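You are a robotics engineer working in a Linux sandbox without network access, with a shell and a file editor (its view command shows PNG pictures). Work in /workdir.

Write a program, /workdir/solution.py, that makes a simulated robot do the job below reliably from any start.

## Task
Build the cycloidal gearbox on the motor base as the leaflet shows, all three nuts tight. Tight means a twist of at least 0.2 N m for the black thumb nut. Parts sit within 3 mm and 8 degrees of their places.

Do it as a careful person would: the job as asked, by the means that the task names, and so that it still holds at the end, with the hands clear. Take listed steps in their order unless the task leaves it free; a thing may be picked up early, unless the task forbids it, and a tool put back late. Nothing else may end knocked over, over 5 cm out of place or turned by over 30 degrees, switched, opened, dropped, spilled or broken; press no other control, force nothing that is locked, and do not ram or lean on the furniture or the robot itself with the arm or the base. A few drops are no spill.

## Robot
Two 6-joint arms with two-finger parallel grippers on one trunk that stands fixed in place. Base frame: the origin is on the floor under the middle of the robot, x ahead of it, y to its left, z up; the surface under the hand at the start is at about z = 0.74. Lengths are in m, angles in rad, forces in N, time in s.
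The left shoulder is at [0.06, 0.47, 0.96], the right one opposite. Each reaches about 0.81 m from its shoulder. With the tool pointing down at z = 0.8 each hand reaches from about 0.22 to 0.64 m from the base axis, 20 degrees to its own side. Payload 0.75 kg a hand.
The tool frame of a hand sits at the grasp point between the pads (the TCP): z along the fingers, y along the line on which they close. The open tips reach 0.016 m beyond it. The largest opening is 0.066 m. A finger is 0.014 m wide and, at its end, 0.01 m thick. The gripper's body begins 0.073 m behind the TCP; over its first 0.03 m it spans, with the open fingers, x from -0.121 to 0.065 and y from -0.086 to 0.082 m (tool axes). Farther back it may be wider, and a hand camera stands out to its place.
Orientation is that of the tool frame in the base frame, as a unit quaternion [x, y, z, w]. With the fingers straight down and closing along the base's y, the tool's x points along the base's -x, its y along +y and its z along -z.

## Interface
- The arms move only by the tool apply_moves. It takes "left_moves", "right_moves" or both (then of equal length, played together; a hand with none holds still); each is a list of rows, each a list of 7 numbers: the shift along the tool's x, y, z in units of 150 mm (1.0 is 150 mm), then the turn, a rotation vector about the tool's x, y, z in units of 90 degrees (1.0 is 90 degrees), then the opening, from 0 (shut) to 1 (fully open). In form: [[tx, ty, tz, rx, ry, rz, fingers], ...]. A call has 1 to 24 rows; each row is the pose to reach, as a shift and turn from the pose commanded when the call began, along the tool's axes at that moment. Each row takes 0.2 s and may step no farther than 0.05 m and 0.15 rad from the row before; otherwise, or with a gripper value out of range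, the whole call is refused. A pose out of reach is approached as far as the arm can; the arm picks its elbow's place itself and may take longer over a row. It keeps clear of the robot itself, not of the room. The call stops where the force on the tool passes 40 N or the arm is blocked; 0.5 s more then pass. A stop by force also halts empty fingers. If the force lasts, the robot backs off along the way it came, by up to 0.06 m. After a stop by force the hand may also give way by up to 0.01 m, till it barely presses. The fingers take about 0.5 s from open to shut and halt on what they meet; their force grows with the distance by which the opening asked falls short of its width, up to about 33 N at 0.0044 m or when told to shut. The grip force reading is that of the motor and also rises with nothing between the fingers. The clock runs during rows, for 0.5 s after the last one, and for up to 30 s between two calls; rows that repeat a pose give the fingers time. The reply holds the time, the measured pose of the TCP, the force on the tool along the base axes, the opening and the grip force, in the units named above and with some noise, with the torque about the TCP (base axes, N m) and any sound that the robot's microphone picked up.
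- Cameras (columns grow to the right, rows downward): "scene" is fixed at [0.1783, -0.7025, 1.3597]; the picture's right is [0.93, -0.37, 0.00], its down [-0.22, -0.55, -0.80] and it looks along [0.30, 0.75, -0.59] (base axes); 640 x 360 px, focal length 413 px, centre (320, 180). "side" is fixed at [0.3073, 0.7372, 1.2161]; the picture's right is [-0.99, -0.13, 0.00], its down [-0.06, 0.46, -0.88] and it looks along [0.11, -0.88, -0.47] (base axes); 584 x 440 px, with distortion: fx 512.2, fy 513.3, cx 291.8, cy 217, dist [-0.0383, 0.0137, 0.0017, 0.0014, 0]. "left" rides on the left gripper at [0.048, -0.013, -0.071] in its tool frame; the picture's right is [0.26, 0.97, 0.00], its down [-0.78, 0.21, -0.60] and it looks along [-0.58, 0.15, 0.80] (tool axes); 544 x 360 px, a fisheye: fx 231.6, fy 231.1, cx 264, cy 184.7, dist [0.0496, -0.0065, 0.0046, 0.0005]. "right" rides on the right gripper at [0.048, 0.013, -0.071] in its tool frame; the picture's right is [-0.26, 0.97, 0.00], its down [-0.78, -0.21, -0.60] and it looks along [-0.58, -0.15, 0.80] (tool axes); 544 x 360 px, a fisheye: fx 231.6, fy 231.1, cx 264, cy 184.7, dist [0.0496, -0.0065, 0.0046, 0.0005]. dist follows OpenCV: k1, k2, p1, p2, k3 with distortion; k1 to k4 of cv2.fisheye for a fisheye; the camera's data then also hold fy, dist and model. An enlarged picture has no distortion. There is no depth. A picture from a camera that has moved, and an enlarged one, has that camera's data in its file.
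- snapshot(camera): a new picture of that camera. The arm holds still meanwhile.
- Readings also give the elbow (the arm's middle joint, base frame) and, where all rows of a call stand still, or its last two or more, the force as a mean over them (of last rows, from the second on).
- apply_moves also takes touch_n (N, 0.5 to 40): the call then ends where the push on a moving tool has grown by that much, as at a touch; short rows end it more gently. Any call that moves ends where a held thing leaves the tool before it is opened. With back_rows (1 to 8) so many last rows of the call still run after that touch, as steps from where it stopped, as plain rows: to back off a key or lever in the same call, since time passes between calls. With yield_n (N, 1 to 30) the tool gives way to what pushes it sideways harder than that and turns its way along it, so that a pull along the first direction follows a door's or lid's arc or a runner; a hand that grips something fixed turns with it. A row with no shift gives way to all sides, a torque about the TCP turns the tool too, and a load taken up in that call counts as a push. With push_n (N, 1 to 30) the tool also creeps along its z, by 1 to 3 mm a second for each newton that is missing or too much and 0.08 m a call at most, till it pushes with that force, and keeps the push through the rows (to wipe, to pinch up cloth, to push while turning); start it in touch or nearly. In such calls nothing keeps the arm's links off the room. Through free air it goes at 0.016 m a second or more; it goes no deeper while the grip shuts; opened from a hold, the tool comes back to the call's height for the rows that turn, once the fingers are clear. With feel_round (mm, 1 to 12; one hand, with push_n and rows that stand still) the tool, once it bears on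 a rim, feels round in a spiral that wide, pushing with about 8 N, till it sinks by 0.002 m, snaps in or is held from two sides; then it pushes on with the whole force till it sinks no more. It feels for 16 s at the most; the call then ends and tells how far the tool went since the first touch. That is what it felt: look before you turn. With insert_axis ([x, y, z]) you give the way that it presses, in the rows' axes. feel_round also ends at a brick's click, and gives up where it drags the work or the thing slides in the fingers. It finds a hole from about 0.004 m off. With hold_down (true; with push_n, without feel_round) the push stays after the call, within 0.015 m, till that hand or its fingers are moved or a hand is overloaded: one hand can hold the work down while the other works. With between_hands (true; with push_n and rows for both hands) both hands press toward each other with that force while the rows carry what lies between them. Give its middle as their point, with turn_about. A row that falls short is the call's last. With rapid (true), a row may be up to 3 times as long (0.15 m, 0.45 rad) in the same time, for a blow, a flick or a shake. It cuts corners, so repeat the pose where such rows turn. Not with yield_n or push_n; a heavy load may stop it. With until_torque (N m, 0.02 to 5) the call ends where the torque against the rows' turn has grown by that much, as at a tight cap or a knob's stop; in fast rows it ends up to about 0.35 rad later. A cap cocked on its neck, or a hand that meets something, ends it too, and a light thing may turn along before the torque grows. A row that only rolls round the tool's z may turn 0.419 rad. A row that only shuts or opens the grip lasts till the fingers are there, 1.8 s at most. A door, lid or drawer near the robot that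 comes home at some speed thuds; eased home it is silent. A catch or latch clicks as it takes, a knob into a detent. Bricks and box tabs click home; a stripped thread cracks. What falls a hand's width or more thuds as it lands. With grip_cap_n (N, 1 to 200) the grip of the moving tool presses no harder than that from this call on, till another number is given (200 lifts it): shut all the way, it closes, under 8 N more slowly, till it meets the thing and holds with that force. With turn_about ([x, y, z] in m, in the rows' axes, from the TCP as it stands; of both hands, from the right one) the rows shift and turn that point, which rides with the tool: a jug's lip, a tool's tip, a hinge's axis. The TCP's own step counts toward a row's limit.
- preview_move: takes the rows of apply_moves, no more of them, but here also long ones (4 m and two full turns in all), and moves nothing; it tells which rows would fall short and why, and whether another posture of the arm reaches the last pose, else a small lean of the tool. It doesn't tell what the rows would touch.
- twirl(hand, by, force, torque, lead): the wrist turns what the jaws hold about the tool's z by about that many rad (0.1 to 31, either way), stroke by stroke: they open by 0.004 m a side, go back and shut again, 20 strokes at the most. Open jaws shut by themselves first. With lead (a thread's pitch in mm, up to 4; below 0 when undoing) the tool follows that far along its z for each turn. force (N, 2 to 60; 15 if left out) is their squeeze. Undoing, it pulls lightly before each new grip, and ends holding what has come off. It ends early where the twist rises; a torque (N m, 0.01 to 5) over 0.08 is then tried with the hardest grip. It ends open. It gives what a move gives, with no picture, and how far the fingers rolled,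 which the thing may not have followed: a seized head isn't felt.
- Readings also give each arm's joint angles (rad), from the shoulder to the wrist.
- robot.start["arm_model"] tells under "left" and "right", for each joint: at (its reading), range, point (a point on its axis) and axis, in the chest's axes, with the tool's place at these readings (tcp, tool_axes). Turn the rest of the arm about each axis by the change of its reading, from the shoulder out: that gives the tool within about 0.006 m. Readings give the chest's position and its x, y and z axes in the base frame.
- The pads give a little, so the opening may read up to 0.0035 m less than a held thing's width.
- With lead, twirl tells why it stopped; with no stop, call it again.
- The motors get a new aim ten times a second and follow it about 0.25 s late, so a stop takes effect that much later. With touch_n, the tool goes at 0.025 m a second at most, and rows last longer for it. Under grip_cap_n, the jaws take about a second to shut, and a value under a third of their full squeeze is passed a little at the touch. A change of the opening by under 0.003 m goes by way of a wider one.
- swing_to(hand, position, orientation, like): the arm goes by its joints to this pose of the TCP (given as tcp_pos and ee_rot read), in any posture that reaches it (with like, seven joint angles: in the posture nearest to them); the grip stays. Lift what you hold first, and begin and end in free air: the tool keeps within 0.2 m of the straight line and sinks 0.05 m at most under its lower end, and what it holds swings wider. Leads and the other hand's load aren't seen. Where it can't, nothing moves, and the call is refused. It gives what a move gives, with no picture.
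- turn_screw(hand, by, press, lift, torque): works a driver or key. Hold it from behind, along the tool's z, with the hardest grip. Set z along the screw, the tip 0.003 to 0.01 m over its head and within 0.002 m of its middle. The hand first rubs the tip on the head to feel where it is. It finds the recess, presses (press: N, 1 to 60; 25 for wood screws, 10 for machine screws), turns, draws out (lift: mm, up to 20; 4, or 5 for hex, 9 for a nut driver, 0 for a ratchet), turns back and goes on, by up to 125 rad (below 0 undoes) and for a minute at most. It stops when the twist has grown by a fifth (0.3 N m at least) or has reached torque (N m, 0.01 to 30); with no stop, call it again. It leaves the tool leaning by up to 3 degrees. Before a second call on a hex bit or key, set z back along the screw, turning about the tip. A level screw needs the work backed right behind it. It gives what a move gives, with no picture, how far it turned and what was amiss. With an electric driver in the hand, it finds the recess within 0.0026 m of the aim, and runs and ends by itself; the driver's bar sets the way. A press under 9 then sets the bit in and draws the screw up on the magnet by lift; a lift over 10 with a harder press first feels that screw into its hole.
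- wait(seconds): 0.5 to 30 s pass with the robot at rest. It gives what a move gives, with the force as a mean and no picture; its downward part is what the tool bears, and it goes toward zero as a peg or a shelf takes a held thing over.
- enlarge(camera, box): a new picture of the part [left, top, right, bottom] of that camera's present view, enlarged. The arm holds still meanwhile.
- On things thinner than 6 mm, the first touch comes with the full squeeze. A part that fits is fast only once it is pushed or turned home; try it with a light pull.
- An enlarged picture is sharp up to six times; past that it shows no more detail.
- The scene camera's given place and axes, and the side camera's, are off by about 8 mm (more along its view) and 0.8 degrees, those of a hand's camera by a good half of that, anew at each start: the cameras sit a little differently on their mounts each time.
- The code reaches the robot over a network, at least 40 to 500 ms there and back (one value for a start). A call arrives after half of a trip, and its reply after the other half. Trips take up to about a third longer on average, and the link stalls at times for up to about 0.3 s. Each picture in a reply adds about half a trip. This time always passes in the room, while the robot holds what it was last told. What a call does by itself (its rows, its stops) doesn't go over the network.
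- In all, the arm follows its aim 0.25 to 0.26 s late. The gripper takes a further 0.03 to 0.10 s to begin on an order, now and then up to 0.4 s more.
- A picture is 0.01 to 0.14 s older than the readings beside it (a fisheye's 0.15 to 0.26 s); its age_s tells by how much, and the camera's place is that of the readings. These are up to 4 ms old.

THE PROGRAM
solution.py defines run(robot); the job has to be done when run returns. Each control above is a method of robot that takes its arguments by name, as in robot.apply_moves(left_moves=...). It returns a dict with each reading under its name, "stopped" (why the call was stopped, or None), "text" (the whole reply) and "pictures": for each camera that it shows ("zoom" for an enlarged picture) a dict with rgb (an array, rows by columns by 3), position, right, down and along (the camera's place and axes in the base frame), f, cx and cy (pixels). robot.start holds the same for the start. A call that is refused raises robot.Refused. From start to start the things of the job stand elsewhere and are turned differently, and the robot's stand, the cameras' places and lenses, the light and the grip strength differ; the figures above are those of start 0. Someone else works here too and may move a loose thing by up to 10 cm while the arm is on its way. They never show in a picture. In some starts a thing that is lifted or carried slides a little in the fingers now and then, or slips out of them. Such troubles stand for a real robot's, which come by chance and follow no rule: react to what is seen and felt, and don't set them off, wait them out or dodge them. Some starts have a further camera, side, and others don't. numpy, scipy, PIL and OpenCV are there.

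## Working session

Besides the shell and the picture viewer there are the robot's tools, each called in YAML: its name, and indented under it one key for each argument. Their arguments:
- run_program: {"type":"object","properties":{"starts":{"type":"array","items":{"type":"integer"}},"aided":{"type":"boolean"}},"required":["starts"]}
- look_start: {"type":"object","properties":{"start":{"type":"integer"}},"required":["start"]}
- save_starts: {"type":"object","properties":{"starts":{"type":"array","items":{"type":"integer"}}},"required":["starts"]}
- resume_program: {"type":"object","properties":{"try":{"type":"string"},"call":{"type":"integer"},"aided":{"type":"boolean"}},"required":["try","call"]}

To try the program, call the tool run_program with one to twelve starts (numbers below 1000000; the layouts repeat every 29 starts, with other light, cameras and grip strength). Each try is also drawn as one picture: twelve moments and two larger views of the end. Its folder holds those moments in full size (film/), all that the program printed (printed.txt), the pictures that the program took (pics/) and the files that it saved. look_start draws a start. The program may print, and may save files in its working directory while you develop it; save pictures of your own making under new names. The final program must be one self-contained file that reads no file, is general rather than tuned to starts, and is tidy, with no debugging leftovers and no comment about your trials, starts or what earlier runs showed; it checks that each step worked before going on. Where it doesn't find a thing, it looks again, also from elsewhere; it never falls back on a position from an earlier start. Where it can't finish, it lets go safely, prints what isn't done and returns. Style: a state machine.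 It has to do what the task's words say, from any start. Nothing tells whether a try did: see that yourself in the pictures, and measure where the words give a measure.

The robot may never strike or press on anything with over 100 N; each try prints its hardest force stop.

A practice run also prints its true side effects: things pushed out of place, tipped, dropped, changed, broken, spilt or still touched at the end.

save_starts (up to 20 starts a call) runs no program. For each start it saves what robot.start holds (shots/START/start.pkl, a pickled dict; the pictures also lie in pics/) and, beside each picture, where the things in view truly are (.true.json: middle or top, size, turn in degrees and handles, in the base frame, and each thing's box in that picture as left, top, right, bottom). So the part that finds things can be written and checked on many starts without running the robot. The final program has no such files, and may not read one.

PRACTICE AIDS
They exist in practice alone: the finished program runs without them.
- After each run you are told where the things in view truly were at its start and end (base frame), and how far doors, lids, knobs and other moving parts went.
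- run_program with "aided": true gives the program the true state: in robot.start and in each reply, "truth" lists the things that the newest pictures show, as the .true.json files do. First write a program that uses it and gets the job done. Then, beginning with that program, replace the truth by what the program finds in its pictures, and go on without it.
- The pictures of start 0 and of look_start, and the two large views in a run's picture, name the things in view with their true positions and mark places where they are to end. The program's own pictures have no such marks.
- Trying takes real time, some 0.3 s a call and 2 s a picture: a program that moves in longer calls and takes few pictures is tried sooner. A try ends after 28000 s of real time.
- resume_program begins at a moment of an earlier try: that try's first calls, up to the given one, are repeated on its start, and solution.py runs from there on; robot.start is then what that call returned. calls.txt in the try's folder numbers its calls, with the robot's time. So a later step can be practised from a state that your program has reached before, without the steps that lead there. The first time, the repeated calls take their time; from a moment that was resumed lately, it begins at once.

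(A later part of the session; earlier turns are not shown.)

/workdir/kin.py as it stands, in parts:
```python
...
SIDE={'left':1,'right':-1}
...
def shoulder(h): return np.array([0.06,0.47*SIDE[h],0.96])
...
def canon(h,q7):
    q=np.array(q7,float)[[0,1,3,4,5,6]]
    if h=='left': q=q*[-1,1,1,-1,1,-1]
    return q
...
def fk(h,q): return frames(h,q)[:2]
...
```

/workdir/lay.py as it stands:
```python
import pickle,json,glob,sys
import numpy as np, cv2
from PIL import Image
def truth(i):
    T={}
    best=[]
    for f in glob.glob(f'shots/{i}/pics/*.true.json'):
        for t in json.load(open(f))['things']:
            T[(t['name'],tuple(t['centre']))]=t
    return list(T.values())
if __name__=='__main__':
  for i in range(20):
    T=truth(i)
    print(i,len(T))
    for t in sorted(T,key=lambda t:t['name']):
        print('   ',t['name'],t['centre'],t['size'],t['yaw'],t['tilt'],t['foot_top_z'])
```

View /workdir/pics/a.png

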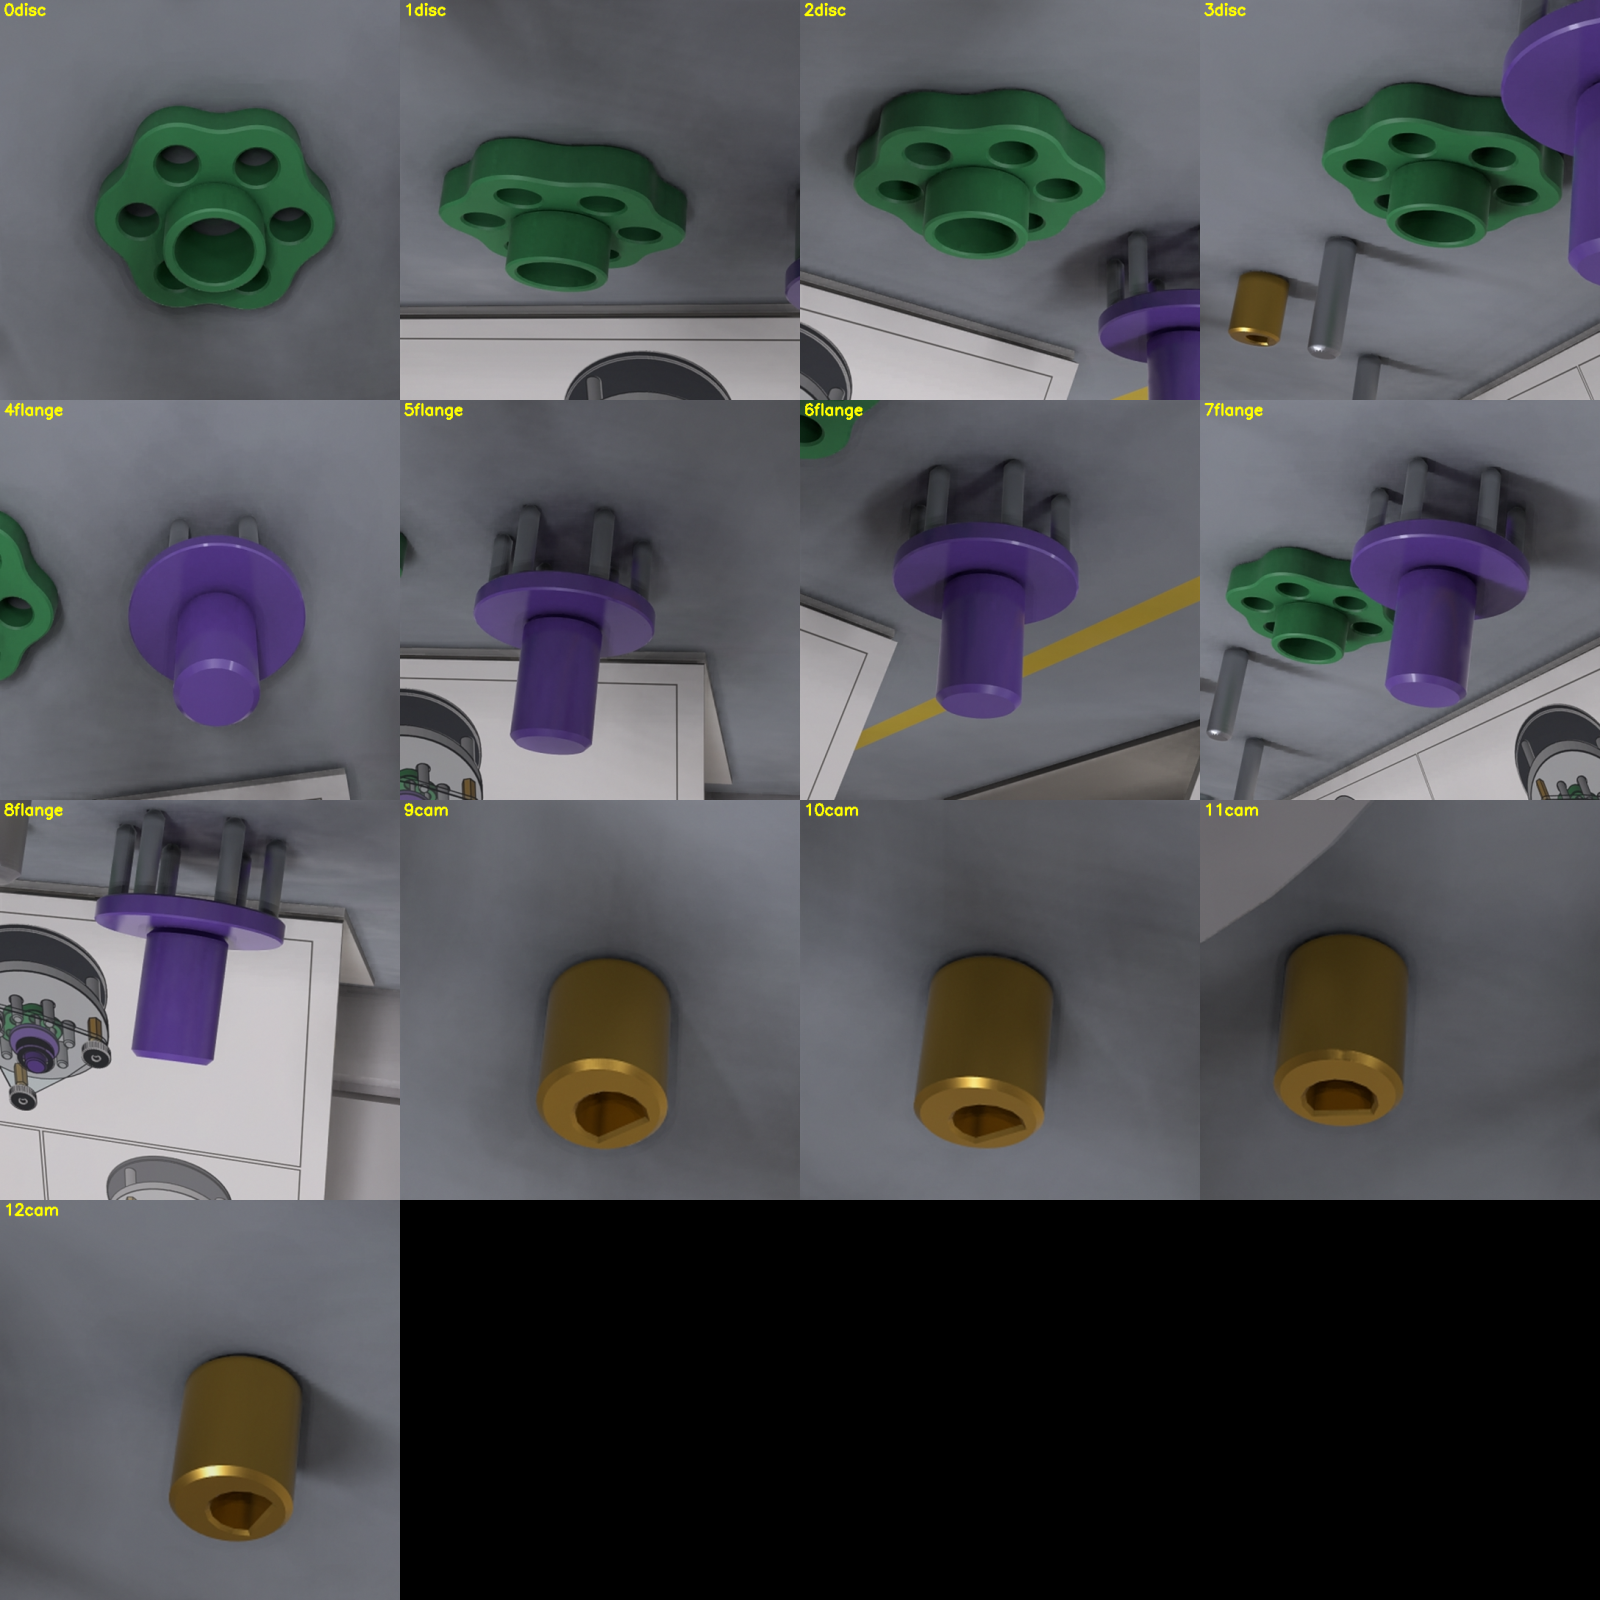

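View /workdir/pics/b.png

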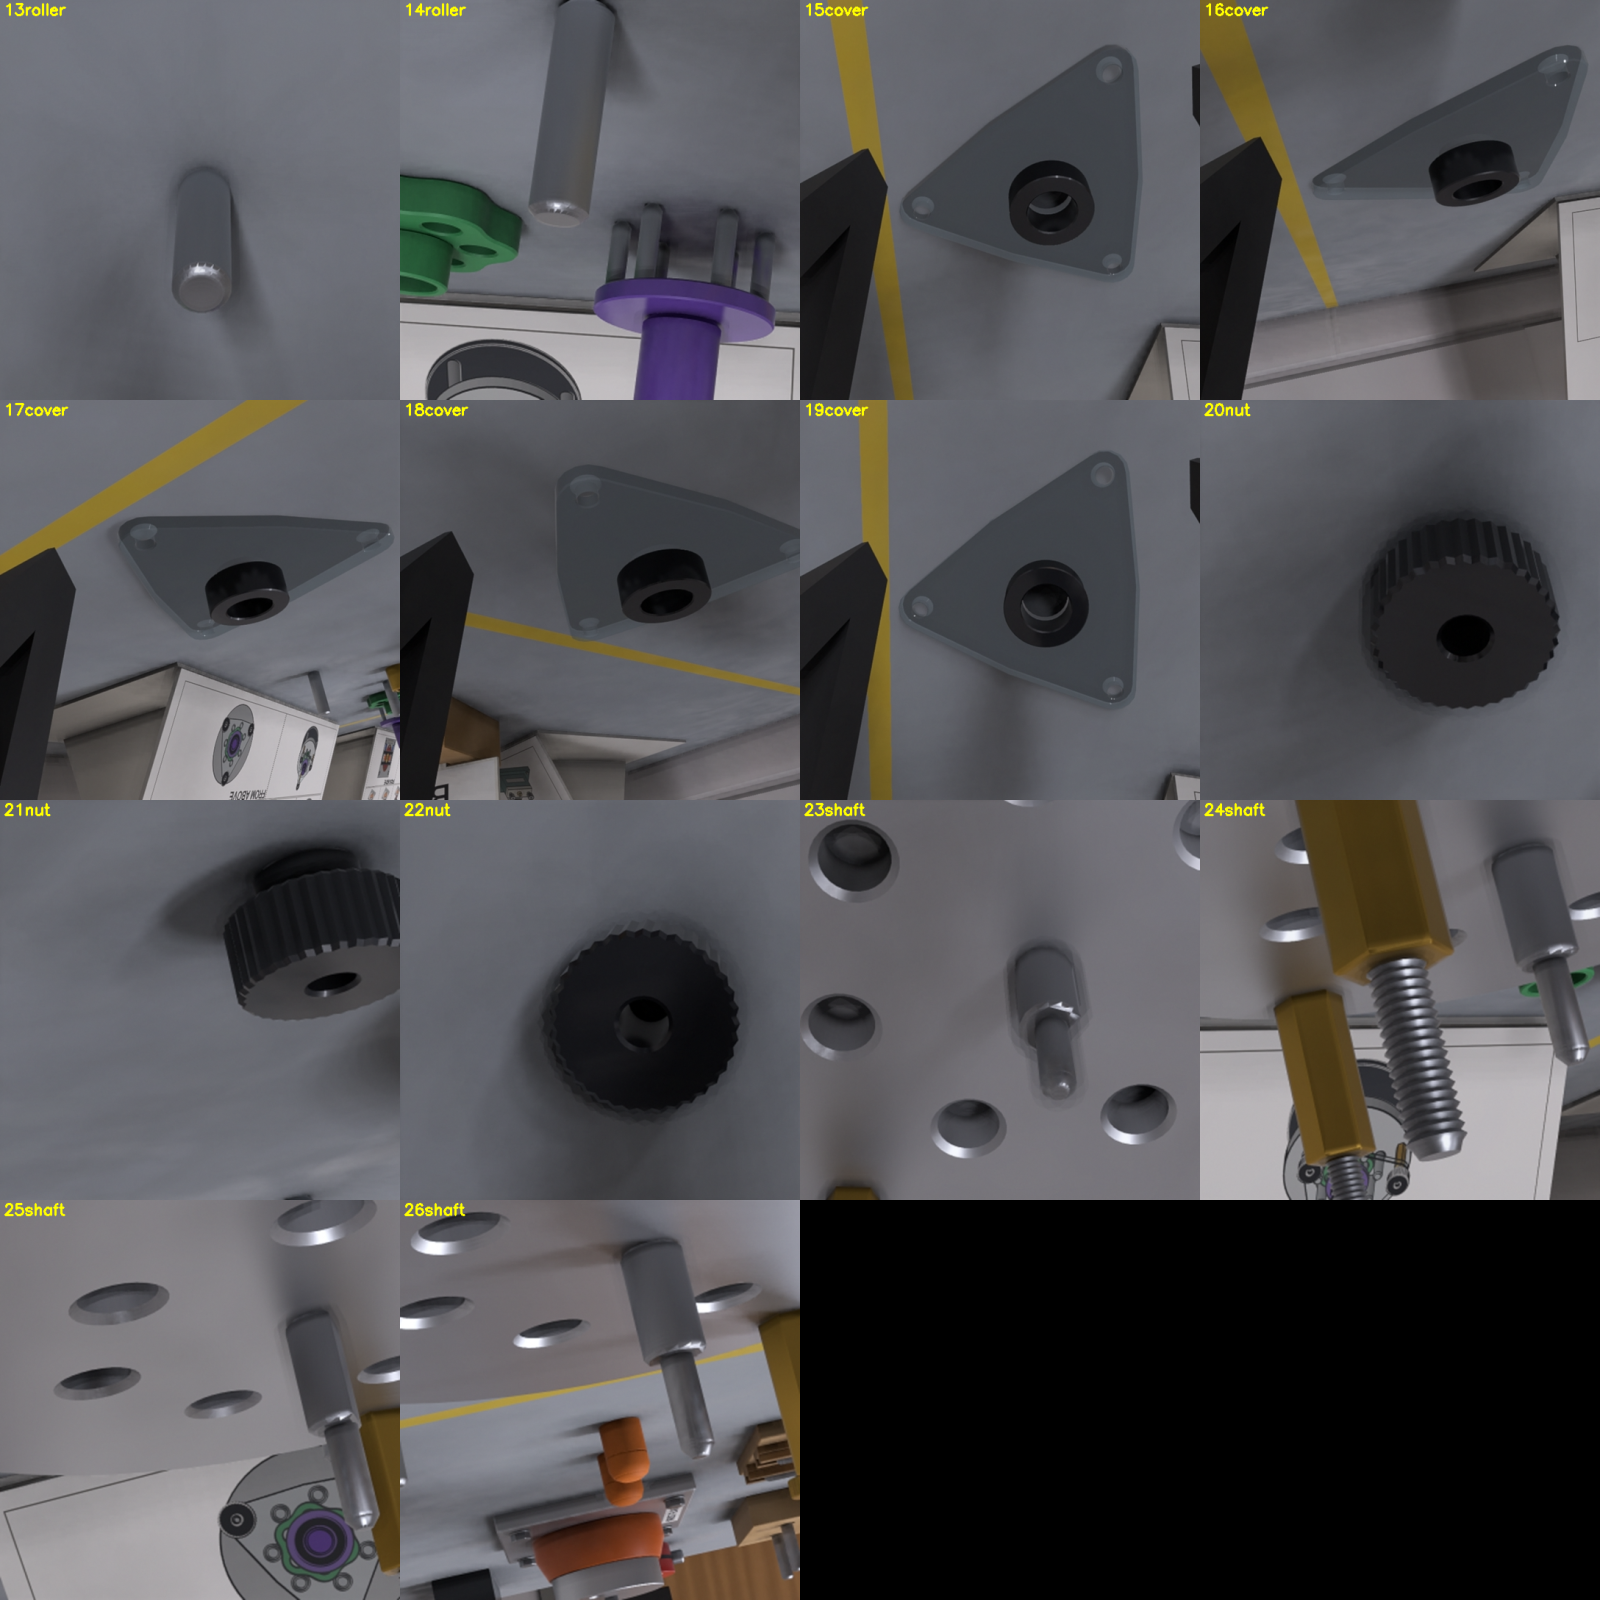

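View /workdir/pics/c.png

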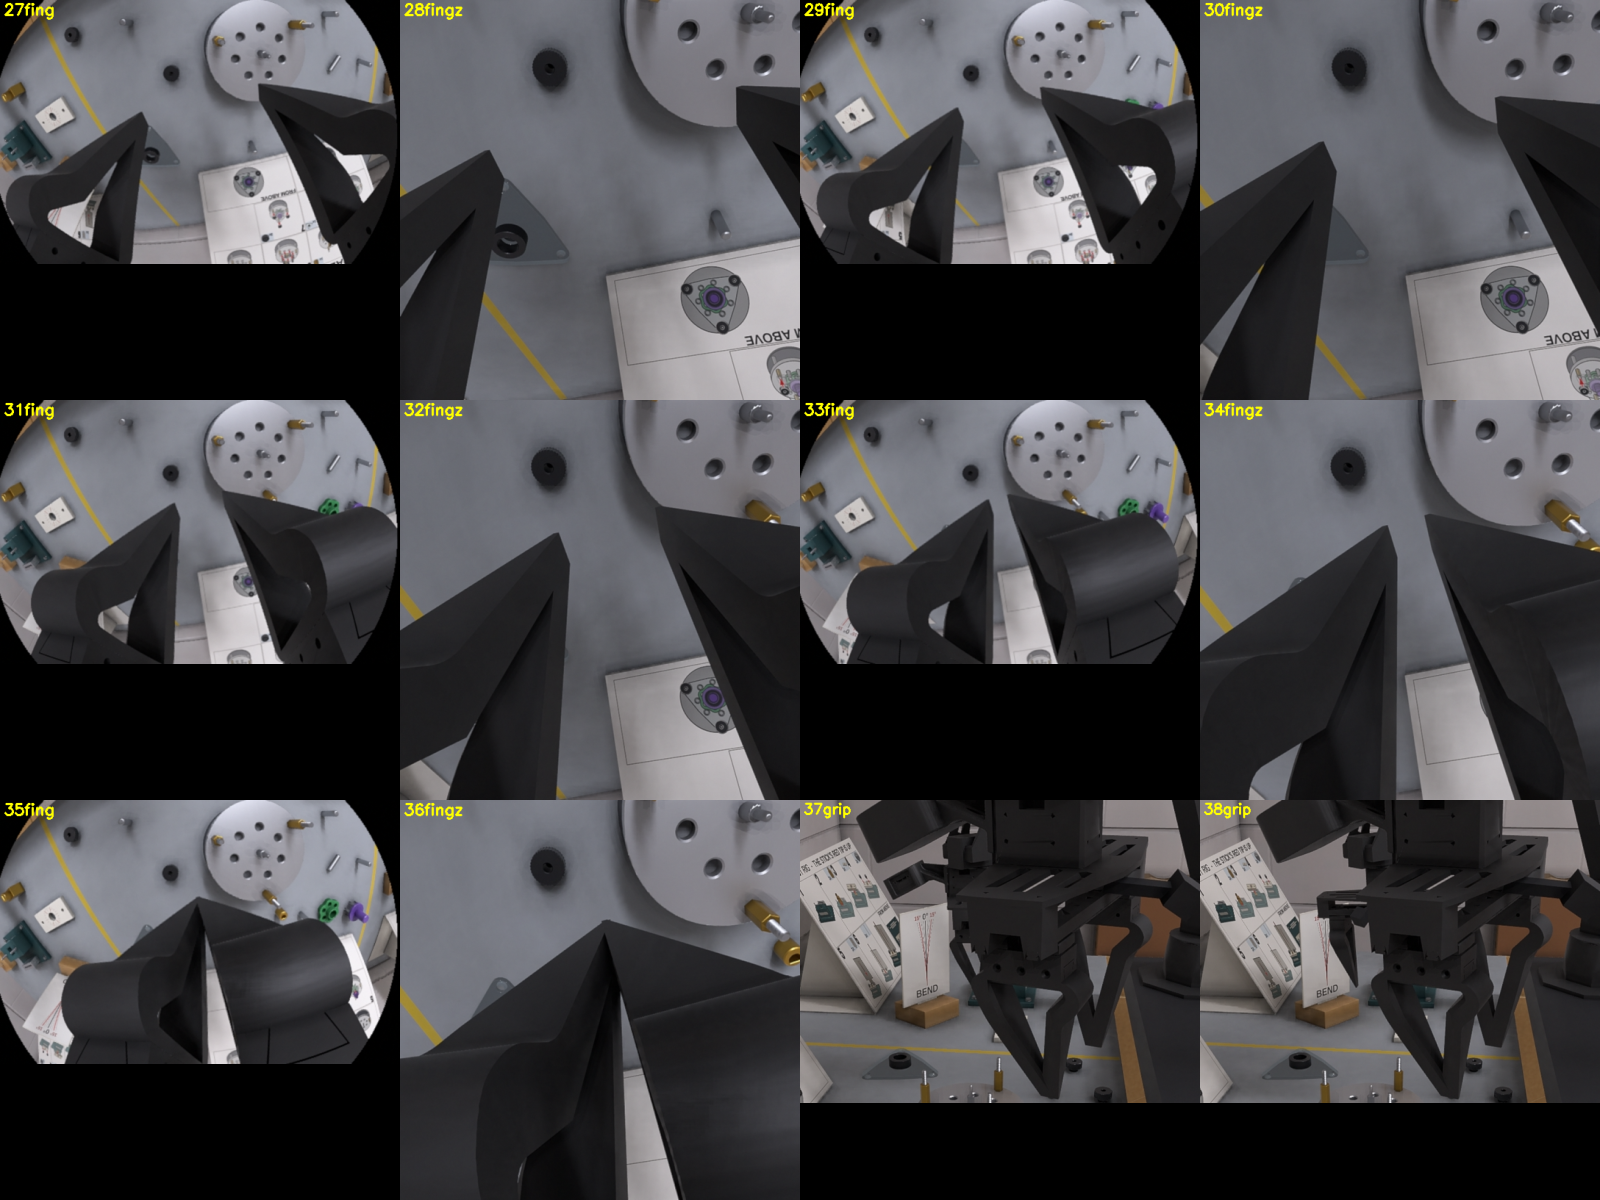

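```bash
cd /workdir; cat > t6.py <<'E'
import pickle,numpy as np
from kin import *
from lay import truth
np.set_printoptions(suppress=True,precision=4,linewidth=200)
for i in range(20):
    S=pickle.load(open(f'shots/{i}/start.pkl','rb'))
    o=[]
    for h in SIDE:
        p=np.array(S[h+'_tcp_pos']);R=Rot.from_quat(S[h+'_ee_rot']).as_matrix(); c=S['pictures'][h]
        o.append(f"{R.T@(np.array(c['position'])-p)} {R.T@c['along']} {R.T@c['right']} f{c['f']:.0f} {c['cx']:.0f} {c['cy']:.0f} {c['rgb'].shape[:2]} {c.get('model')}")
    print(i,o[0]); print('  ',o[1])
print({k:(v if k not in('pictures','text') else '') for k,v in S.items()})
for i in range(20):
    T=truth(i); b=np.array([t for t in T if t['name']=='motor base'][0]['centre'])
    st=[b[:2]+0.058*np.array([np.cos(a),np.sin(a)]) for a in np.radians([0,120,240])]
    d=[[np.linalg.norm(s-shoulder(h)[:2]) for h in SIDE] for s in st]
    print(i,b[:2],np.round([np.linalg.norm(b[:2]-shoulder(h)[:2]) for h in SIDE],3),np.round(np.min(d,1),3),[(t['name'][:13],np.round(np.array(t['centre'])[:2]-b[:2],3).tolist(),t['yaw']) for t in T if not any(k in t['name'] for k in('steel roller','nut','cam','cover','disc','flange','base'))])
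E
python3 t6.py | cut -c1-3500
```

```text
0 [ 0.0483 -0.0129 -0.0707] [-0.5779  0.1522  0.8018] [0.2559 0.9667 0.0009] f232 264 185 (360, 544) fisheye
   [ 0.0471  0.0127 -0.0705] [-0.5777 -0.1548  0.8015] [-0.2573  0.9664  0.0012] f232 264 185 (360, 544) fisheye
1 [ 0.0477 -0.0133 -0.0706] [-0.5744  0.1537  0.804 ] [ 0.2555  0.9669 -0.0024] f232 264 185 (360, 544) fisheye
   [ 0.0479  0.0134 -0.0708] [-0.5749 -0.1512  0.8042] [-0.2567  0.9665 -0.0018] f232 264 185 (360, 544) fisheye
2 [ 0.048  -0.0125 -0.0708] [-0.5774  0.1528  0.802 ] [ 0.255   0.9669 -0.0008] f232 264 185 (360, 544) fisheye
   [ 0.0488  0.0136 -0.0707] [-0.5782 -0.1547  0.8011] [-0.257   0.9664  0.0011] f232 264 185 (360, 544) fisheye
3 [ 0.0479 -0.0131 -0.0706] [-0.5764  0.1542  0.8025] [ 0.2561  0.9666 -0.0018] f232 264 185 (360, 544) fisheye
   [ 0.0481  0.0134 -0.0709] [-0.5777 -0.1528  0.8019] [-0.2573  0.9662 -0.0014] f232 264 185 (360, 544) fisheye
4 [ 0.048  -0.0122 -0.0708] [-0.577   0.1528  0.8022] [0.2561 0.9666 0.0001] f232 264 185 (360, 544) fisheye
   [ 0.049   0.0128 -0.0709] [-0.5752 -0.153   0.8034] [-0.2568  0.9664  0.0003] f232 264 185 (360, 544) fisheye
5 [ 0.048  -0.0123 -0.0708] [-0.5775  0.1513  0.8023] [0.2542 0.9672 0.0005] f232 264 185 (360, 544) fisheye
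   [ 0.0491  0.012  -0.0705] [-0.5775 -0.154   0.8017] [-0.2577  0.9662 -0.0001] f232 264 185 (360, 544) fisheye
6 [ 0.0482 -0.0131 -0.0707] [-0.5748  0.1517  0.8042] [ 0.2542  0.9672 -0.0009] f232 264 185 (360, 544) fisheye
   [ 0.0472  0.0133 -0.0709] [-0.5747 -0.1541  0.8037] [-0.2579  0.9662  0.0008] f232 264 185 (360, 544) fisheye
7 [ 0.0482 -0.0131 -0.0706] [-0.5766  0.1543  0.8023] [ 0.2564  0.9665 -0.0015] f232 264 185 (360, 544) fisheye
   [ 0.0472  0.0134 -0.0706] [-0.5767 -0.1523  0.8026] [-0.2544  0.9671  0.0007] f232 264 185 (360, 544) fisheye
8 [ 0.0474 -0.0131 -0.0707] [-0.5765  0.1544  0.8024] [ 0.257   0.9664 -0.0014] f232 264 185 (360, 544) fisheye
   [ 0.0485  0.0136 -0.0705] [-0.5771 -0.1527  0.8023] [-0.256   0.9666 -0.0002] f232 264 185 (360, 544) fisheye
9 [ 0.0484 -0.0124 -0.0706] [-0.5761  0.1533  0.8028] [ 0.255   0.967  -0.0017] f232 264 185 (360, 544) fisheye
   [ 0.0477  0.0119 -0.0706] [-0.5769 -0.1532  0.8022] [-0.2576  0.9662 -0.0007] f232 264 185 (360, 544) fisheye
10 [ 0.0481 -0.0124 -0.0706] [-0.5766  0.1537  0.8024] [0.2578 0.9662 0.0001] f232 264 185 (360, 544) fisheye
   [ 0.0485  0.0117 -0.0706] [-0.5773 -0.1532  0.802 ] [-0.2535  0.9673  0.0022] f232 264 185 (360, 544) fisheye
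11 [ 0.0476 -0.0125 -0.0707] [-0.5771  0.1526  0.8022] [ 0.2545  0.9671 -0.0008] f232 264 185 (360, 544) fisheye
   [ 0.0485  0.0129 -0.0709] [-0.5764 -0.1544  0.8023] [-0.257   0.9663  0.0012] f232 264 185 (360, 544) fisheye
12 [ 0.0483 -0.0128 -0.0708] [-0.5781  0.1518  0.8017] [0.2553 0.9669 0.001 ] f232 264 185 (360, 544) fisheye
   [ 0.0472  0.013  -0.0706] [-0.5766 -0.1543  0.8022] [-0.2563  0.9666  0.0017] f232 264 185 (360, 544) fisheye
13 [ 0.0483 -0.0128 -0.0707] [-0.5768  0.1523  0.8025] [0.2566 0.9665 0.0009] f232 264 185 (360, 544) fisheye
   [ 0.0483  0.0119 -0.0707] [-0.5756 -0.1543  0.8031] [-0.2573  0.9663  0.0013] f232 264 185 (360, 544) fisheye
14 [ 0.0484 -0.0128 -0.0709] [-0.5761  0.1529  0.8029] [ 0.2561  0.9666 -0.0003] f232 264 185 (360, 544) fisheye
   [ 0.0468  0.0129 -0.0708] [-0.5769 -0.1522  0.8026] [-0.2548  0.967   0.0002] f232 264 185 (360, 544) fisheye
15 [ 0.0483 -0.0126 -0.0708] [-0.5751  0.1521  0.8039] [0.2563 0.9665 0.0005] f232 264 185 (360, 544) fisheye
   [ 0.0478  0.0123 -0.0705] [-0.5757 -0.1527  0.8032] [-0.2555  0.9669  0.0008] f232 264 185 (360, 544) fisheye
16 [ 0.0482 -0.0124 -0.0706] [-0.5777  0.1513  0.802 ] [0.2547 0.967  0.001 ] f232 264 185 (360, 544) fisheye
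   [ 0.048   0.012  -0.0707] [-0.5764 -0.1563  0.8021] [-0.257   0.9665  0.0036] f232 264 185 (360, 544) fisheye
17 [ 0.0482 -0.0125 -0.0708] [-0.5764  0.1532  0.8026] [0.2569 0.9664 0.0002] f232 264 185 (360, 544) fisheye
   [ 0.0478  0.0116 -0.0706] [-0.5773 -0.1531  0.802 ] [-0.2548  0.967   0.0012] f232 264 185 (360, 544) fisheye
18 [ 0.0477 -0.0129 -0.071 ] [-0.5759  0.1526  0.8031] [ 0.256   0.9666 -0.0001] f232 264 185 (360, 544) fisheye
   [ 0.0481  0.0135 -0.0707] [-0.576  -0.1532  0.8029] [-0.2555  0.9667  0.0013] f232 264 185 (360, 544) fisheye
19 [ 0.0484 -0.0132 -0.0707] [-0.5763  0.155   0.8024] [ 0.2577  0.9662 -0.0016] f232 264 185 (360, 544) fisheye
   [ 0.0476  0.0126 -0.0706] [-0.5788 -0.1528  0.801 ] [-0.2547  0.967   0.0005] f232 264 185 (360, 544) fisheye
{'stopped': None, 'text': '', 't': 0.0, 'left_tcp_pos': [0.3531, 0.2243, 1.0253], 'left_ee_rot': [0.002, 1.0, 0.003, -0.004], 'left_contact_force': [-0.1, -1.9, 0.7], 'left_ft_torque': [0.02, -0.01, 0.01], 'left_width': 0.0658, 'left_gripper_force': 0.2, 'left_joint angles': [0.698, 0.089, 0.0, 1.578, 0.0, 1.489, 0.695], 'left_elbow': [0.1246, 0.4171, 1.256], 'right_tcp_pos': [0.2732, -0.0978, 1.0693], 'right_ee_rot': [-0.001, 1.0, -0.004, -0.003], 'right_contact_force': [0.5, 1.2, 0.7], 'right_ft_torque': [-0.04, 0.04, -0.01], 'right_width': 0.0664, 'right_gripper_force': 0.1, 'right_joint angles': [1.051, 0.253, 0.0, 1.206, 0.0, 1.693, 1.047], 'right_elbow': [0.1269, -0.3541, 1.2358], 'chest position': [-0.0, 0.0, 0.9602], 'chest axes': [[1.0, -0.0004, 0.0], [0.0004, 1.0, 0.0], [0.0, 0.0, 1.0]], 'pictures': '', 'arm_model': {'left': {'at': [0.69761, 0.08884, 0.0, 1.57708, 0.00035, 1.48789, 0.69412], 'range': [[-3.05433, 3.05433], [-1.81514, 1.22173], [0.0, 0.0], [0.03491, 3.10669], [-3.05433, 3.05433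], [-1.8326, 2.19911], [-3.05433, 3.05433]], 'point': [[0.06, 0.47, -0.048], [0.06, 0.47, 0.0], [0.06, 0.47, 0.0], [0.1259, 0.4148, 0.2935], [0.2785, 0.2869, 0.2745], [0.3548, 0.223, 0.265], [0.3538, 0.2238, 0.1603]], 'axis': [[0.0, 0.0, -1.0], [0.6423, 0.7664, 0.0], [0.0, 0.0, 0.0], [0.6423, 0.7664, 0.0], [-0.763, 0.6394, 0.095], [0.6423, 0.7664, -0.0003], [0.0096, -0.0076, 0.9999]], 'slides': [False, False, False, False, False, False, False], 'tcp': [0.3529, 0.2245, 0.0653], 'tool_axes': [[-1.0, 0.0026, 0.0088], [0.0027, 1.0, 0.0076], [-0.0088, 0.0076, -0.9999]]}, 'right': {'at': [1.05069, 0.25325, 0.0, 1.20602, 0.0007, 1.69262, 1.04702], 'range': [[-3.05433, 3.05433], [-1.81514, 1.22173], [0.0, 0.0], [0.03491, 3.10669], [-3.05433, 3.05433], [-1.8326, 2.19911], [-3.05433, 3.05433]], 'point': [[0.06, -0.47, -0.0481], [0.06, -0.47, 0.0], [0.06, -0.47, 0.0], [0.126, -0.3547, 0.2755], [0.2248, -0.1823, 0.2978], [0.2742, -0.096, 0.3089], [0.2736, -0.0969, 0.2042]], 'axis': [[0.0, 0.0, 1.0], [-0.8678, 0.4969, 0.0], [0.0, 0.0, 0.0], [-0.8678, 0.4969, 0.0], [0.4938, 0.8624, 0.1113], [-0.8678, 0.4969, 0.0006], [-0.0057, -0.0087, -0.9999]], 'slides': [False, False, False, False, False, False, False], 'tcp': [0.2731, -0.0977, 0.1092], 'tool_axes': [[-1.0, -0.003, 0.0049], [-0.003, 1.0, -0.0086], [-0.0049, -0.0087, -1.0]]}}}
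0 [ 0.405 -0.02 ] [0.599 0.567] [0.604 0.542 0.51 ] [('roller holder', [-0.115, 0.19], -90.0)]Traceback (most recent call last):
  File "/workdir/t6.py", line 14, in <module>
    T=truth(i); b=np.array([t for t in T if t['name']=='motor base'][0]['centre'])
                           ~~~~~~~~~~~~~~~~~~~~~~~~~~~~~~~~~~~~~~~~~^^^
IndexError: list index out of range
```

```bash
cd /workdir; cat > t6.py <<'E'
import pickle,numpy as np
from kin import *
from lay import truth
np.set_printoptions(suppress=True,precision=4,linewidth=200)
L,M=pickle.load(open('runs/005_start0/log.pkl','rb'))
for h in SIDE:
    o=[]
    for l in L:
        if l['cam']!=h: continue
        S=l['state'];p=np.array(S[h+'_tcp_pos']);R=Rot.from_quat(S[h+'_ee_rot']).as_matrix(); c=l['pic']
        o.append(np.r_[R.T@(np.array(c['position'])-p),R.T@c['along'],R.T@c['right']])
    print(h,np.mean(o,0)*1e3,np.std(o,0)*1e3)
for i in range(20):
    T=truth(i)
    try:b=np.array([t for t in T if t['name']=='motor base'][0]['centre'])
    except: print(i,'no base'); continue
    st=[b[:2]+0.058*np.array([np.cos(a),np.sin(a)]) for a in np.radians([0,120,240])]
    d=[[np.linalg.norm(s-shoulder(h)[:2]) for h in SIDE] for s in st]
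    print(i,b[:2],np.round([np.linalg.norm(b[:2]-shoulder(h)[:2]) for h in SIDE],3),np.round(np.min(d,1),3),[(t['name'][:13],np.round(np.array(t['centre'])[:2]-b[:2],3).tolist(),t['yaw']) for t in T if not any(k in t['name'] for k in('steel roller','nut','cam','cover','disc','flange','base'))])
E
python3 t6.py | cut -c1-600
```

```text
left [  48.1654  -13.0963  -70.7276 -577.5466  153.0992  801.8747  255.651   966.7705   -0.4491] [0.3278 0.215  0.1576 0.7478 0.8338 0.5289 0.6121 0.1724 0.9301]
right [  47.774    12.056   -70.6536 -576.868  -153.3498  802.3143 -255.9323  966.6957    0.7566] [0.5401 0.3821 0.1969 0.8068 0.7853 0.5647 0.7575 0.2141 0.7908]
0 [ 0.405 -0.02 ] [0.599 0.567] [0.604 0.542 0.51 ] [('roller holder', [-0.115, 0.19], -90.0)]
1 no base
2 [0.455 0.03 ] [0.591 0.637] [0.632 0.535 0.58 ] [('roller holder', [-0.115, 0.19], -90.0)]
3 [ 0.455 -0.02 ] [0.629 0.599] [0.639 0.572 0.542] [('roller holder', [-0.115, 0.19], -90.0)]
4 [0.455 0.03 ] [0.591 0.637] [0.632 0.535 0.58 ] [('roller holder', [-0.115, 0.19], -90.0)]
5 [ 0.455 -0.07 ] [0.669 0.562] [0.604 0.58  0.506] [('roller holder', [-0.115, 0.19], -90.0)]
6 no base
7 [0.455 0.03 ] [0.591 0.637] [0.632 0.535 0.58 ] [('roller holder', [-0.115, 0.19], -90.0)]
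8 [ 0.455 -0.07 ] [0.669 0.562] [0.604 0.58  0.506] [('roller holder', [-0.115, 0.19], -90.0)]
9 [ 0.455 -0.07 ] [0.669 0.562] [0.604 0.58  0.506] [('roller holder', [-0.115, 0.19], -90.0)]
10 [0.455 0.03 ] [0.591 0.637] [0.632 0.535 0.58 ] [('roller holder', [-0.14, 0.185], -94.0)]
11 [ 0.405 -0.02 ] [0.599 0.567] [0.604 0.542 0.51 ] [('roller holder', [-0.115, 0.19], -90.0)]
12 [0.405 0.08 ] [0.521 0.649] [0.561 0.464 0.542] [('roller holder', [-0.115, 0.19], -90.0)]
13 [ 0.455 -0.12 ] [0.71  0.528] [0.572 0.542 0.473] [('roller holder', [-0.115, 0.19], -90.0)]
14 [0.455 0.03 ] [0.591 0.637] [0.632 0.535 0.58 ] [('gripper finge', [0.09, 0.389], -90.0)]
15 [0.505 0.08 ] [0.592 0.707] [0.636 0.537 0.606] [('roller holder', [-0.115, 0.19], -90.0)]
16 [ 0.455 -0.07 ] [0.669 0.562] [0.604 0.58  0.506] [('roller holder', [-0.115, 0.19], -90.0)]
17 no base
18 [ 0.455 -0.07 ] [0.669 0.562] [0.604 0.58  0.506] [('roller holder', [-0.115, 0.19], -90.0)]
19 no base
```

```bash
cd /workdir; cat > t6.py <<'E'
import pickle,numpy as np
from kin import *
exec(open('xlib2.py').read().split('class X')[0])
from scipy.optimize import least_squares
L,M=pickle.load(open('runs/005_start0/log.pkl','rb'))
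Q=2*np.pi/4096
for h in SIDE:
    o=[];oo=[];D=[]
    for l in L:
        if l['cam']!=h: continue
        S=l['state'];p=np.array(S[h+'_tcp_pos']);R=Rot.from_quat(S[h+'_ee_rot']).as_matrix(); c=l['pic']
        q=canon(h,S[h+'_joint angles']); qq=np.round(q/Q)*Q
        pf,Rf=fk(h,qq); o.append(np.r_[p-pf,Rot.from_matrix(R@Rf.T).as_rotvec(),q-qq]*1e3)
        oo.append(np.r_[Rf.T@(np.array(c['position'])-pf),Rf.T@c['along'],Rf.T@c['right']]*1e3)
    print(h,np.mean(o,0),np.std(o,0)); print(np.mean(oo,0),np.std(oo,0)); print(np.round(np.array(oo)-np.mean(oo,0),1)[:25])
E
python3 t6.py | cut -c1-600
```

```text
left [-0.053  -0.0811  0.0188 -0.4852 -0.0115  0.5685  0.0461 -0.0642 -0.0069  0.0167 -0.035   0.0105] [0.3973 0.378  0.5857 1.7233 1.2697 1.2304 0.3397 0.4661 0.436  0.4845 0.4507 0.4064]
[  48.1316  -13.1605  -70.7105 -577.8328  153.59    801.5741  256.2349  966.6152   -0.5   ] [0.5202 0.353  0.5027 0.9318 1.052  0.6878 1.0159 0.2747 1.2413]
[[ 0.3  0.4  0.2  1.2 -0.   0.9  0.8 -0.1  0.2]
 [ 0.5  0.2  0.5  0.4 -0.6  0.4  0.1  0.   0.5]
 [-0.1  0.6  0.1 -1.1  0.5 -0.9  1.  -0.3  0.5]
 [-0.9 -0.4  0.7 -0.8  0.5 -0.8  0.7 -0.2  0.1]
 [-0.3  0.3 -0.8 -0.6  1.5 -0.8 -0.9  0.2 -2.3]
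 [-1.2  0.2 -0.9 -1.4  0.9 -1.2 -2.1  0.6 -2.3]
 [-0.3 -0.3  0.2  0.8 -0.5  0.7 -1.2  0.4 -0.6]
 [-0.6 -0.1 -0.9 -0.   1.1 -0.3 -1.   0.3 -2.2]
 [ 0.3 -0.2  0.4  1.   0.3  0.7  1.7 -0.5  0.6]
 [-0.5 -0.2 -0.1 -0.5  0.1 -0.4 -1.3  0.4 -0.9]
 [-0.8 -0.2 -0.3 -0.4 -0.1 -0.2 -0.4  0.1 -0.1]
 [-1.1  0.2 -0.5 -1.5  0.1 -1.1 -1.3  0.3 -0.7]
 [-0.3  0.1 -0.1 -0.3  1.1 -0.4  1.1 -0.2 -0.4]
 [-0.1  0.1 -0.1  0.7 -0.2  0.6 -0.6  0.2 -0.4]
 [ 0.1 -0.7  0.5  1.3 -2.   1.3 -0.4  0.1  1.6]
 [-0.4 -0.1  0.4 -0.2  0.5 -0.2  1.  -0.3  0.3]
 [-0.1  0.2 -0.3  0.5  1.4  0.1 -0.  -0.  -1.9]
 [ 0.2  0.1  0.1  0.8  0.9  0.5  0.7 -0.1 -1. ]
 [ 0.1 -0.1  0.1  1.4 -1.2  1.2 -0.2  0.1  1. ]
 [-0.5  0.7 -0.5 -1.1  0.1 -0.8  2.3 -0.6  2.1]
 [ 0.3 -0.3 -0.2 -1.4 -1.8 -0.6 -0.7  0.1  2.2]
 [ 0.5 -0.2  0.6  0.6  0.3  0.4  0.7 -0.2  0. ]
 [ 0.4 -0.1  0.3  0.6 -0.   0.3 -0.6  0.2 -0.6]
 [ 0.3 -0.4 -0.4 -0.2 -0.3 -0.1 -0.1  0.   0.4]
 [ 0.4 -0.3  0.7  1.7 -1.1  1.5  0.8 -0.2  1.4]]
right [ 0.0406  0.0496  0.0828  0.5597 -0.7204 -0.9376 -0.0265 -0.0009 -0.0063  0.0353 -0.0327  0.0259] [0.284  0.3476 0.3856 1.4815 1.1101 1.1196 0.3507 0.4475 0.4427 0.4406 0.4191 0.4821]
[  47.7261   12.0789  -70.6804 -577.5695 -154.0213  801.6805 -256.7842  966.4695    0.6856] [0.5098 0.4582 0.3865 0.8935 0.8976 0.6136 0.8241 0.2306 1.0986]
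[[-0.5  0.8 -0.3 -0.5  2.3  0.   0.2  0.  -2.9]
 [-0.2 -0.1 -0.3 -0.5 -0.2 -0.4 -0.4 -0.1 -0.2]
 [-0.6  0.7  0.3 -0.2 -0.4 -0.2 -0.1 -0.   0.5]
 [ 0.5 -0.2 -0.8 -0.4 -0.2 -0.3  0.3  0.   0.4]
 [ 0.6 -0.4 -0.3 -0.3 -0.3 -0.3  0.6  0.2  0.6]
 [ 0.3  0.4  0.1 -0.3 -0.3 -0.2  0.1  0.1  0.4]
 [ 0.4 -0.3  0.1  0.5 -1.2  0.1 -0.9 -0.3  0.9]
 [ 0.4 -0.3  0.6  1.2  0.9  1.   0.4  0.1 -0.4]
 [ 0.5 -0.4 -0.8  0.1 -0.5 -0.   0.3  0.   1. ]
 [ 0.7 -0.4 -0.2  1.3 -0.   1.   0.5  0.1  0.8]
 [ 0.5 -0.4 -0.1  0.8 -0.4  0.5 -0.9 -0.3  0.1]
 [ 0.6 -0.4 -0.2  0.7 -0.8  0.3 -0.4 -0.1  1. ]
 [ 0.6 -0.4 -0.4  0.3 -0.8  0.1 -0.6 -0.2  0.6]
 [ 0.6 -0.6  0.2  1.5 -0.4  1.  -0.9 -0.2  0.2]
 [ 0.8 -0.7  0.   1.6 -0.1  1.1  0.3  0.1  0.8]
 [ 0.4 -0.5 -0.4  0.7 -0.9  0.3 -1.4 -0.4  0.2]
 [ 0.2 -0.7  0.2  0.9 -1.1  0.4  0.7  0.1  2.1]
 [-0.3  0.1  0.5 -0.1 -0.7 -0.2 -0.8 -0.2  0.2]
 [ 0.5 -0.3 -0.1  0.5 -0.3  0.3 -0.1  0.   0.5]
 [ 0.4  0.5 -0.2  0.7  0.7  0.6  1.9  0.5  1. ]
 [-0.4  0.3  0.1 -0.7  1.1 -0.3  0.4  0.2 -1.2]
 [ 0.1  0.2  0.4  0.4  0.2  0.3  0.1  0.1  0.1]
 [-0.8 -0.1  0.2 -2.  -0.1 -1.4  0.6  0.1  0. ]
 [-0.2 -0.2  0.5  0.9 -1.2  0.5  0.2  0.   1.9]
 [-0.5  0.5 -0.4 -1.6  1.6 -0.9  0.2  0.  -2.3]]
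```

```bash
cd /workdir; cat > t6.py <<'E'
import pickle,numpy as np
from kin import *
exec(open('xlib2.py').read().split('class X')[0])
L,M=pickle.load(open('runs/007_start0/log.pkl','rb'))
h='right'
for l in L[27:37]:
    S=l['state'];c=l['pic']; print(S[h+'_tcp_pos'],S[h+'_ee_rot'],S[h+'_joint angles'],c['position'],c['along'],c.get('age_s'))
print()
for m in M[:14]:
    S=m['state']; print(m['h'],S['right_tcp_pos'],S['right_ee_rot'],S['right_joint angles'],S['right_elbow'],S['right_width'])
L,M=pickle.load(open('runs/006_start0/log.pkl','rb'))
for m in M[10:50]:
    S=m['state'];h=m['h']; p,R=fk(h,canon(h,S[h+'_joint angles'])); print(m['h'],S[h+'_tcp_pos'],S[h+'_ee_rot'],S[h+'_joint angles'],np.round((p-S[h+'_tcp_pos'])*1e3,1))
E
python3 t6.py | cut -c1-600
```

```text
[0.4008, -0.1006, 0.9492] [0.002, 1.0, 0.002, -0.003] [0.824, 0.539, 0.0, 1.157, 0.007, 1.447, 0.827] [ 0.3538 -0.0882  1.0205] [ 0.5721 -0.1535 -0.8057] 0.226
[0.4008, -0.1006, 0.9492] [0.002, 1.0, 0.002, -0.003] [0.824, 0.539, 0.0, 1.157, 0.007, 1.447, 0.827] [ 0.3538 -0.0882  1.0205] [ 0.5721 -0.1534 -0.8057] 0.243
[0.4011, -0.1002, 0.9493] [0.002, 1.0, 0.003, -0.003] [0.824, 0.539, 0.0, 1.155, 0.007, 1.445, 0.827] [ 0.354  -0.088   1.0205] [ 0.5726 -0.153  -0.8054] 0.247
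[0.4011, -0.1002, 0.9493] [0.002, 1.0, 0.003, -0.003] [0.824, 0.539, 0.0, 1.155, 0.007, 1.445, 0.827] [ 0.354  -0.088   1.0205] [ 0.5726 -0.1529 -0.8054] 0.244
[0.4013, -0.1, 0.9494] [0.002, 1.0, 0.003, -0.003] [0.824, 0.541, 0.0, 1.155, 0.007, 1.445, 0.827] [ 0.3541 -0.0878  1.0206] [ 0.5731 -0.1525 -0.8052] 0.229
[0.4013, -0.1, 0.9494] [0.002, 1.0, 0.003, -0.003] [0.824, 0.541, 0.0, 1.155, 0.007, 1.445, 0.827] [ 0.3541 -0.0878  1.0206] [ 0.5731 -0.1525 -0.8051] 0.226
[0.4015, -0.0998, 0.9494] [0.002, 1.0, 0.003, -0.002] [0.824, 0.541, 0.0, 1.154, 0.007, 1.445, 0.827] [ 0.3546 -0.0875  1.0207] [ 0.5739 -0.1523 -0.8047] 0.253
[0.4015, -0.0998, 0.9494] [0.002, 1.0, 0.003, -0.002] [0.824, 0.541, 0.0, 1.154, 0.007, 1.445, 0.827] [ 0.3546 -0.0875  1.0207] [ 0.5739 -0.1523 -0.8047] 0.227
[0.4016, -0.0997, 0.9493] [0.002, 1.0, 0.003, -0.002] [0.824, 0.541, 0.0, 1.154, 0.007, 1.445, 0.827] [ 0.3547 -0.0874  1.0205] [ 0.5742 -0.1521 -0.8045] 0.232
[0.4016, -0.0997, 0.9493] [0.002, 1.0, 0.003, -0.002] [0.824, 0.541, 0.0, 1.154, 0.007, 1.445, 0.827] [ 0.3547 -0.0874  1.0205] [ 0.5742 -0.1521 -0.8045] 0.229

right [0.3029, -0.3779, 1.0482] [-0.148, 0.989, 0.005, -0.005] [0.354, -0.321, 0.0, 1.944, 0.012, 1.527, 0.056] [0.0239, -0.4838, 1.2639] 0.0662
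left [0.3017, -0.3791, 1.0475] [-0.148, 0.989, 0.005, -0.006] [0.351, -0.325, 0.0, 1.95, 0.012, 1.527, 0.052] [0.0242, -0.483, 1.261] 0.0662
left [0.3015, -0.3791, 1.0473] [-0.148, 0.989, 0.005, -0.006] [0.351, -0.325, 0.0, 1.951, 0.012, 1.527, 0.052] [0.0238, -0.4849, 1.2622] 0.0662
left [0.3013, -0.3792, 1.0472] [-0.148, 0.989, 0.005, -0.006] [0.351, -0.326, 0.0, 1.951, 0.012, 1.525, 0.052] [0.0238, -0.4849, 1.2622] 0.0662
left [0.3012, -0.3793, 1.0471] [-0.148, 0.989, 0.005, -0.006] [0.351, -0.326, 0.0, 1.953, 0.012, 1.525, 0.052] [0.0238, -0.4849, 1.2622] 0.0662
left [0.3012, -0.3795, 1.0468] [-0.147, 0.989, 0.005, -0.006] [0.349, -0.326, 0.0, 1.953, 0.012, 1.525, 0.052] [0.023, -0.4838, 1.2636] 0.0662
left [0.3011, -0.3796, 1.0468] [-0.147, 0.989, 0.005, -0.006] [0.349, -0.328, 0.0, 1.953, 0.012, 1.525, 0.052] [0.023, -0.4838, 1.2636] 0.0662
left [0.3009, -0.3797, 1.0468] [-0.147, 0.989, 0.005, -0.005] [0.349, -0.328, 0.0, 1.955, 0.014, 1.525, 0.052] [0.023, -0.4838, 1.2636] 0.0662
left [0.3009, -0.3797, 1.0468] [-0.147, 0.989, 0.005, -0.005] [0.349, -0.33, 0.0, 1.955, 0.014, 1.525, 0.052] [0.023, -0.4838, 1.2636] 0.0662
left [0.3008, -0.3797, 1.0469] [-0.147, 0.989, 0.005, -0.005] [0.349, -0.33, 0.0, 1.955, 0.014, 1.525, 0.052] [0.023, -0.4838, 1.2636] 0.0662
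left [0.3008, -0.3797, 1.047] [-0.147, 0.989, 0.005, -0.005] [0.349, -0.33, 0.0, 1.955, 0.014, 1.525, 0.052] [0.023, -0.4838, 1.2636] 0.0662
left [0.3007, -0.3798, 1.047] [-0.147, 0.989, 0.005, -0.005] [0.349, -0.33, 0.0, 1.955, 0.014, 1.525, 0.052] [0.0218, -0.4846, 1.2629] 0.0662
left [0.3007, -0.3798, 1.0471] [-0.147, 0.989, 0.006, -0.005] [0.349, -0.332, 0.0, 1.955, 0.014, 1.524, 0.052] [0.0218, -0.4846, 1.2629] 0.0662
left [0.3007, -0.3798, 1.0472] [-0.147, 0.989, 0.006, -0.005] [0.349, -0.332, 0.0, 1.955, 0.014, 1.524, 0.052] [0.0218, -0.4846, 1.2629] 0.0662
right [0.3968, -0.063, 0.8745] [-0.421, 0.902, 0.044, 0.087] [0.878, 0.565, 0.0, 1.384, 0.005, 0.997, 0.0] [0.1 0.2 0.2]
right [0.3974, -0.0623, 0.8749] [-0.421, 0.901, 0.044, 0.089] [0.878, 0.565, 0.0, 1.384, 0.002, 0.993, 0.002] [ 0.4 -0.2 -0. ]
right [0.3979, -0.0618, 0.8752] [-0.421, 0.901, 0.045, 0.092] [0.878, 0.565, 0.0, 1.384, 0.002, 0.99, 0.002] [ 0.3 -0.2 -0.2]
right [0.3978, -0.0618, 0.8769] [-0.421, 0.901, 0.045, 0.092] [0.878, 0.56, 0.0, 1.384, 0.002, 0.991, 0.002] [ 0.5 -0.1  0.7]
right [0.3983, -0.0613, 0.8825] [-0.421, 0.901, 0.046, 0.097] [0.878, 0.55, 0.0, 1.384, 0.002, 0.993, 0.002] [ 0.3 -0.2  0.3]
right [0.3987, -0.0609, 0.8874] [-0.421, 0.9, 0.049, 0.1] [0.878, 0.541, 0.0, 1.384, 0.002, 0.993, 0.002] [ 0.3 -0.1  0.2]
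right [0.3988, -0.061, 0.892] [-0.421, 0.9, 0.05, 0.103] [0.878, 0.534, 0.0, 1.382, 0.002, 0.998, 0.002] [ 0.3  0.1 -0.2]
right [0.4001, -0.0598, 0.9005] [-0.42, 0.899, 0.055, 0.111] [0.876, 0.518, 0.0, 1.382, 0.007, 0.995, 0.0] [ 0.2 -0.1 -0.1]
right [0.4015, -0.0585, 0.9072] [-0.42, 0.898, 0.057, 0.119] [0.878, 0.506, 0.0, 1.382, 0.002, 0.99, 0.002] [-0.3  0.1 -0.1]
right [0.4014, -0.0583, 0.9074] [-0.42, 0.898, 0.057, 0.12] [0.878, 0.504, 0.0, 1.384, 0.002, 0.988, 0.002] [-0.3 -0.2  0.2]
right [0.4013, -0.0584, 0.9074] [-0.42, 0.898, 0.057, 0.12] [0.878, 0.504, 0.0, 1.384, 0.002, 0.988, 0.002] [-0.2 -0.1  0.2]
right [0.4016, -0.0587, 0.9073] [-0.42, 0.898, 0.056, 0.12] [0.878, 0.504, 0.0, 1.384, 0.0, 0.988, 0.003] [-0.2 -0.   0.3]
right [0.4014, -0.0586, 0.9071] [-0.42, 0.898, 0.057, 0.12] [0.878, 0.504, 0.0, 1.384, 0.0, 0.988, 0.003] [-0.  -0.1  0.5]Traceback (most recent call last):
  File "/workdir/t6.py", line 13, in <module>
    S=m['state'];h=m['h']; p,R=fk(h,canon(h,S[h+'_joint angles'])); print(m['h'],S[h+'_tcp_pos'],S[h+'_ee_rot'],S[h+'_joint angles'],np.round((p-S[h+'_tcp_pos'])*1e3,1))
      ~^^^^^^^^^
KeyError: 'state'
```

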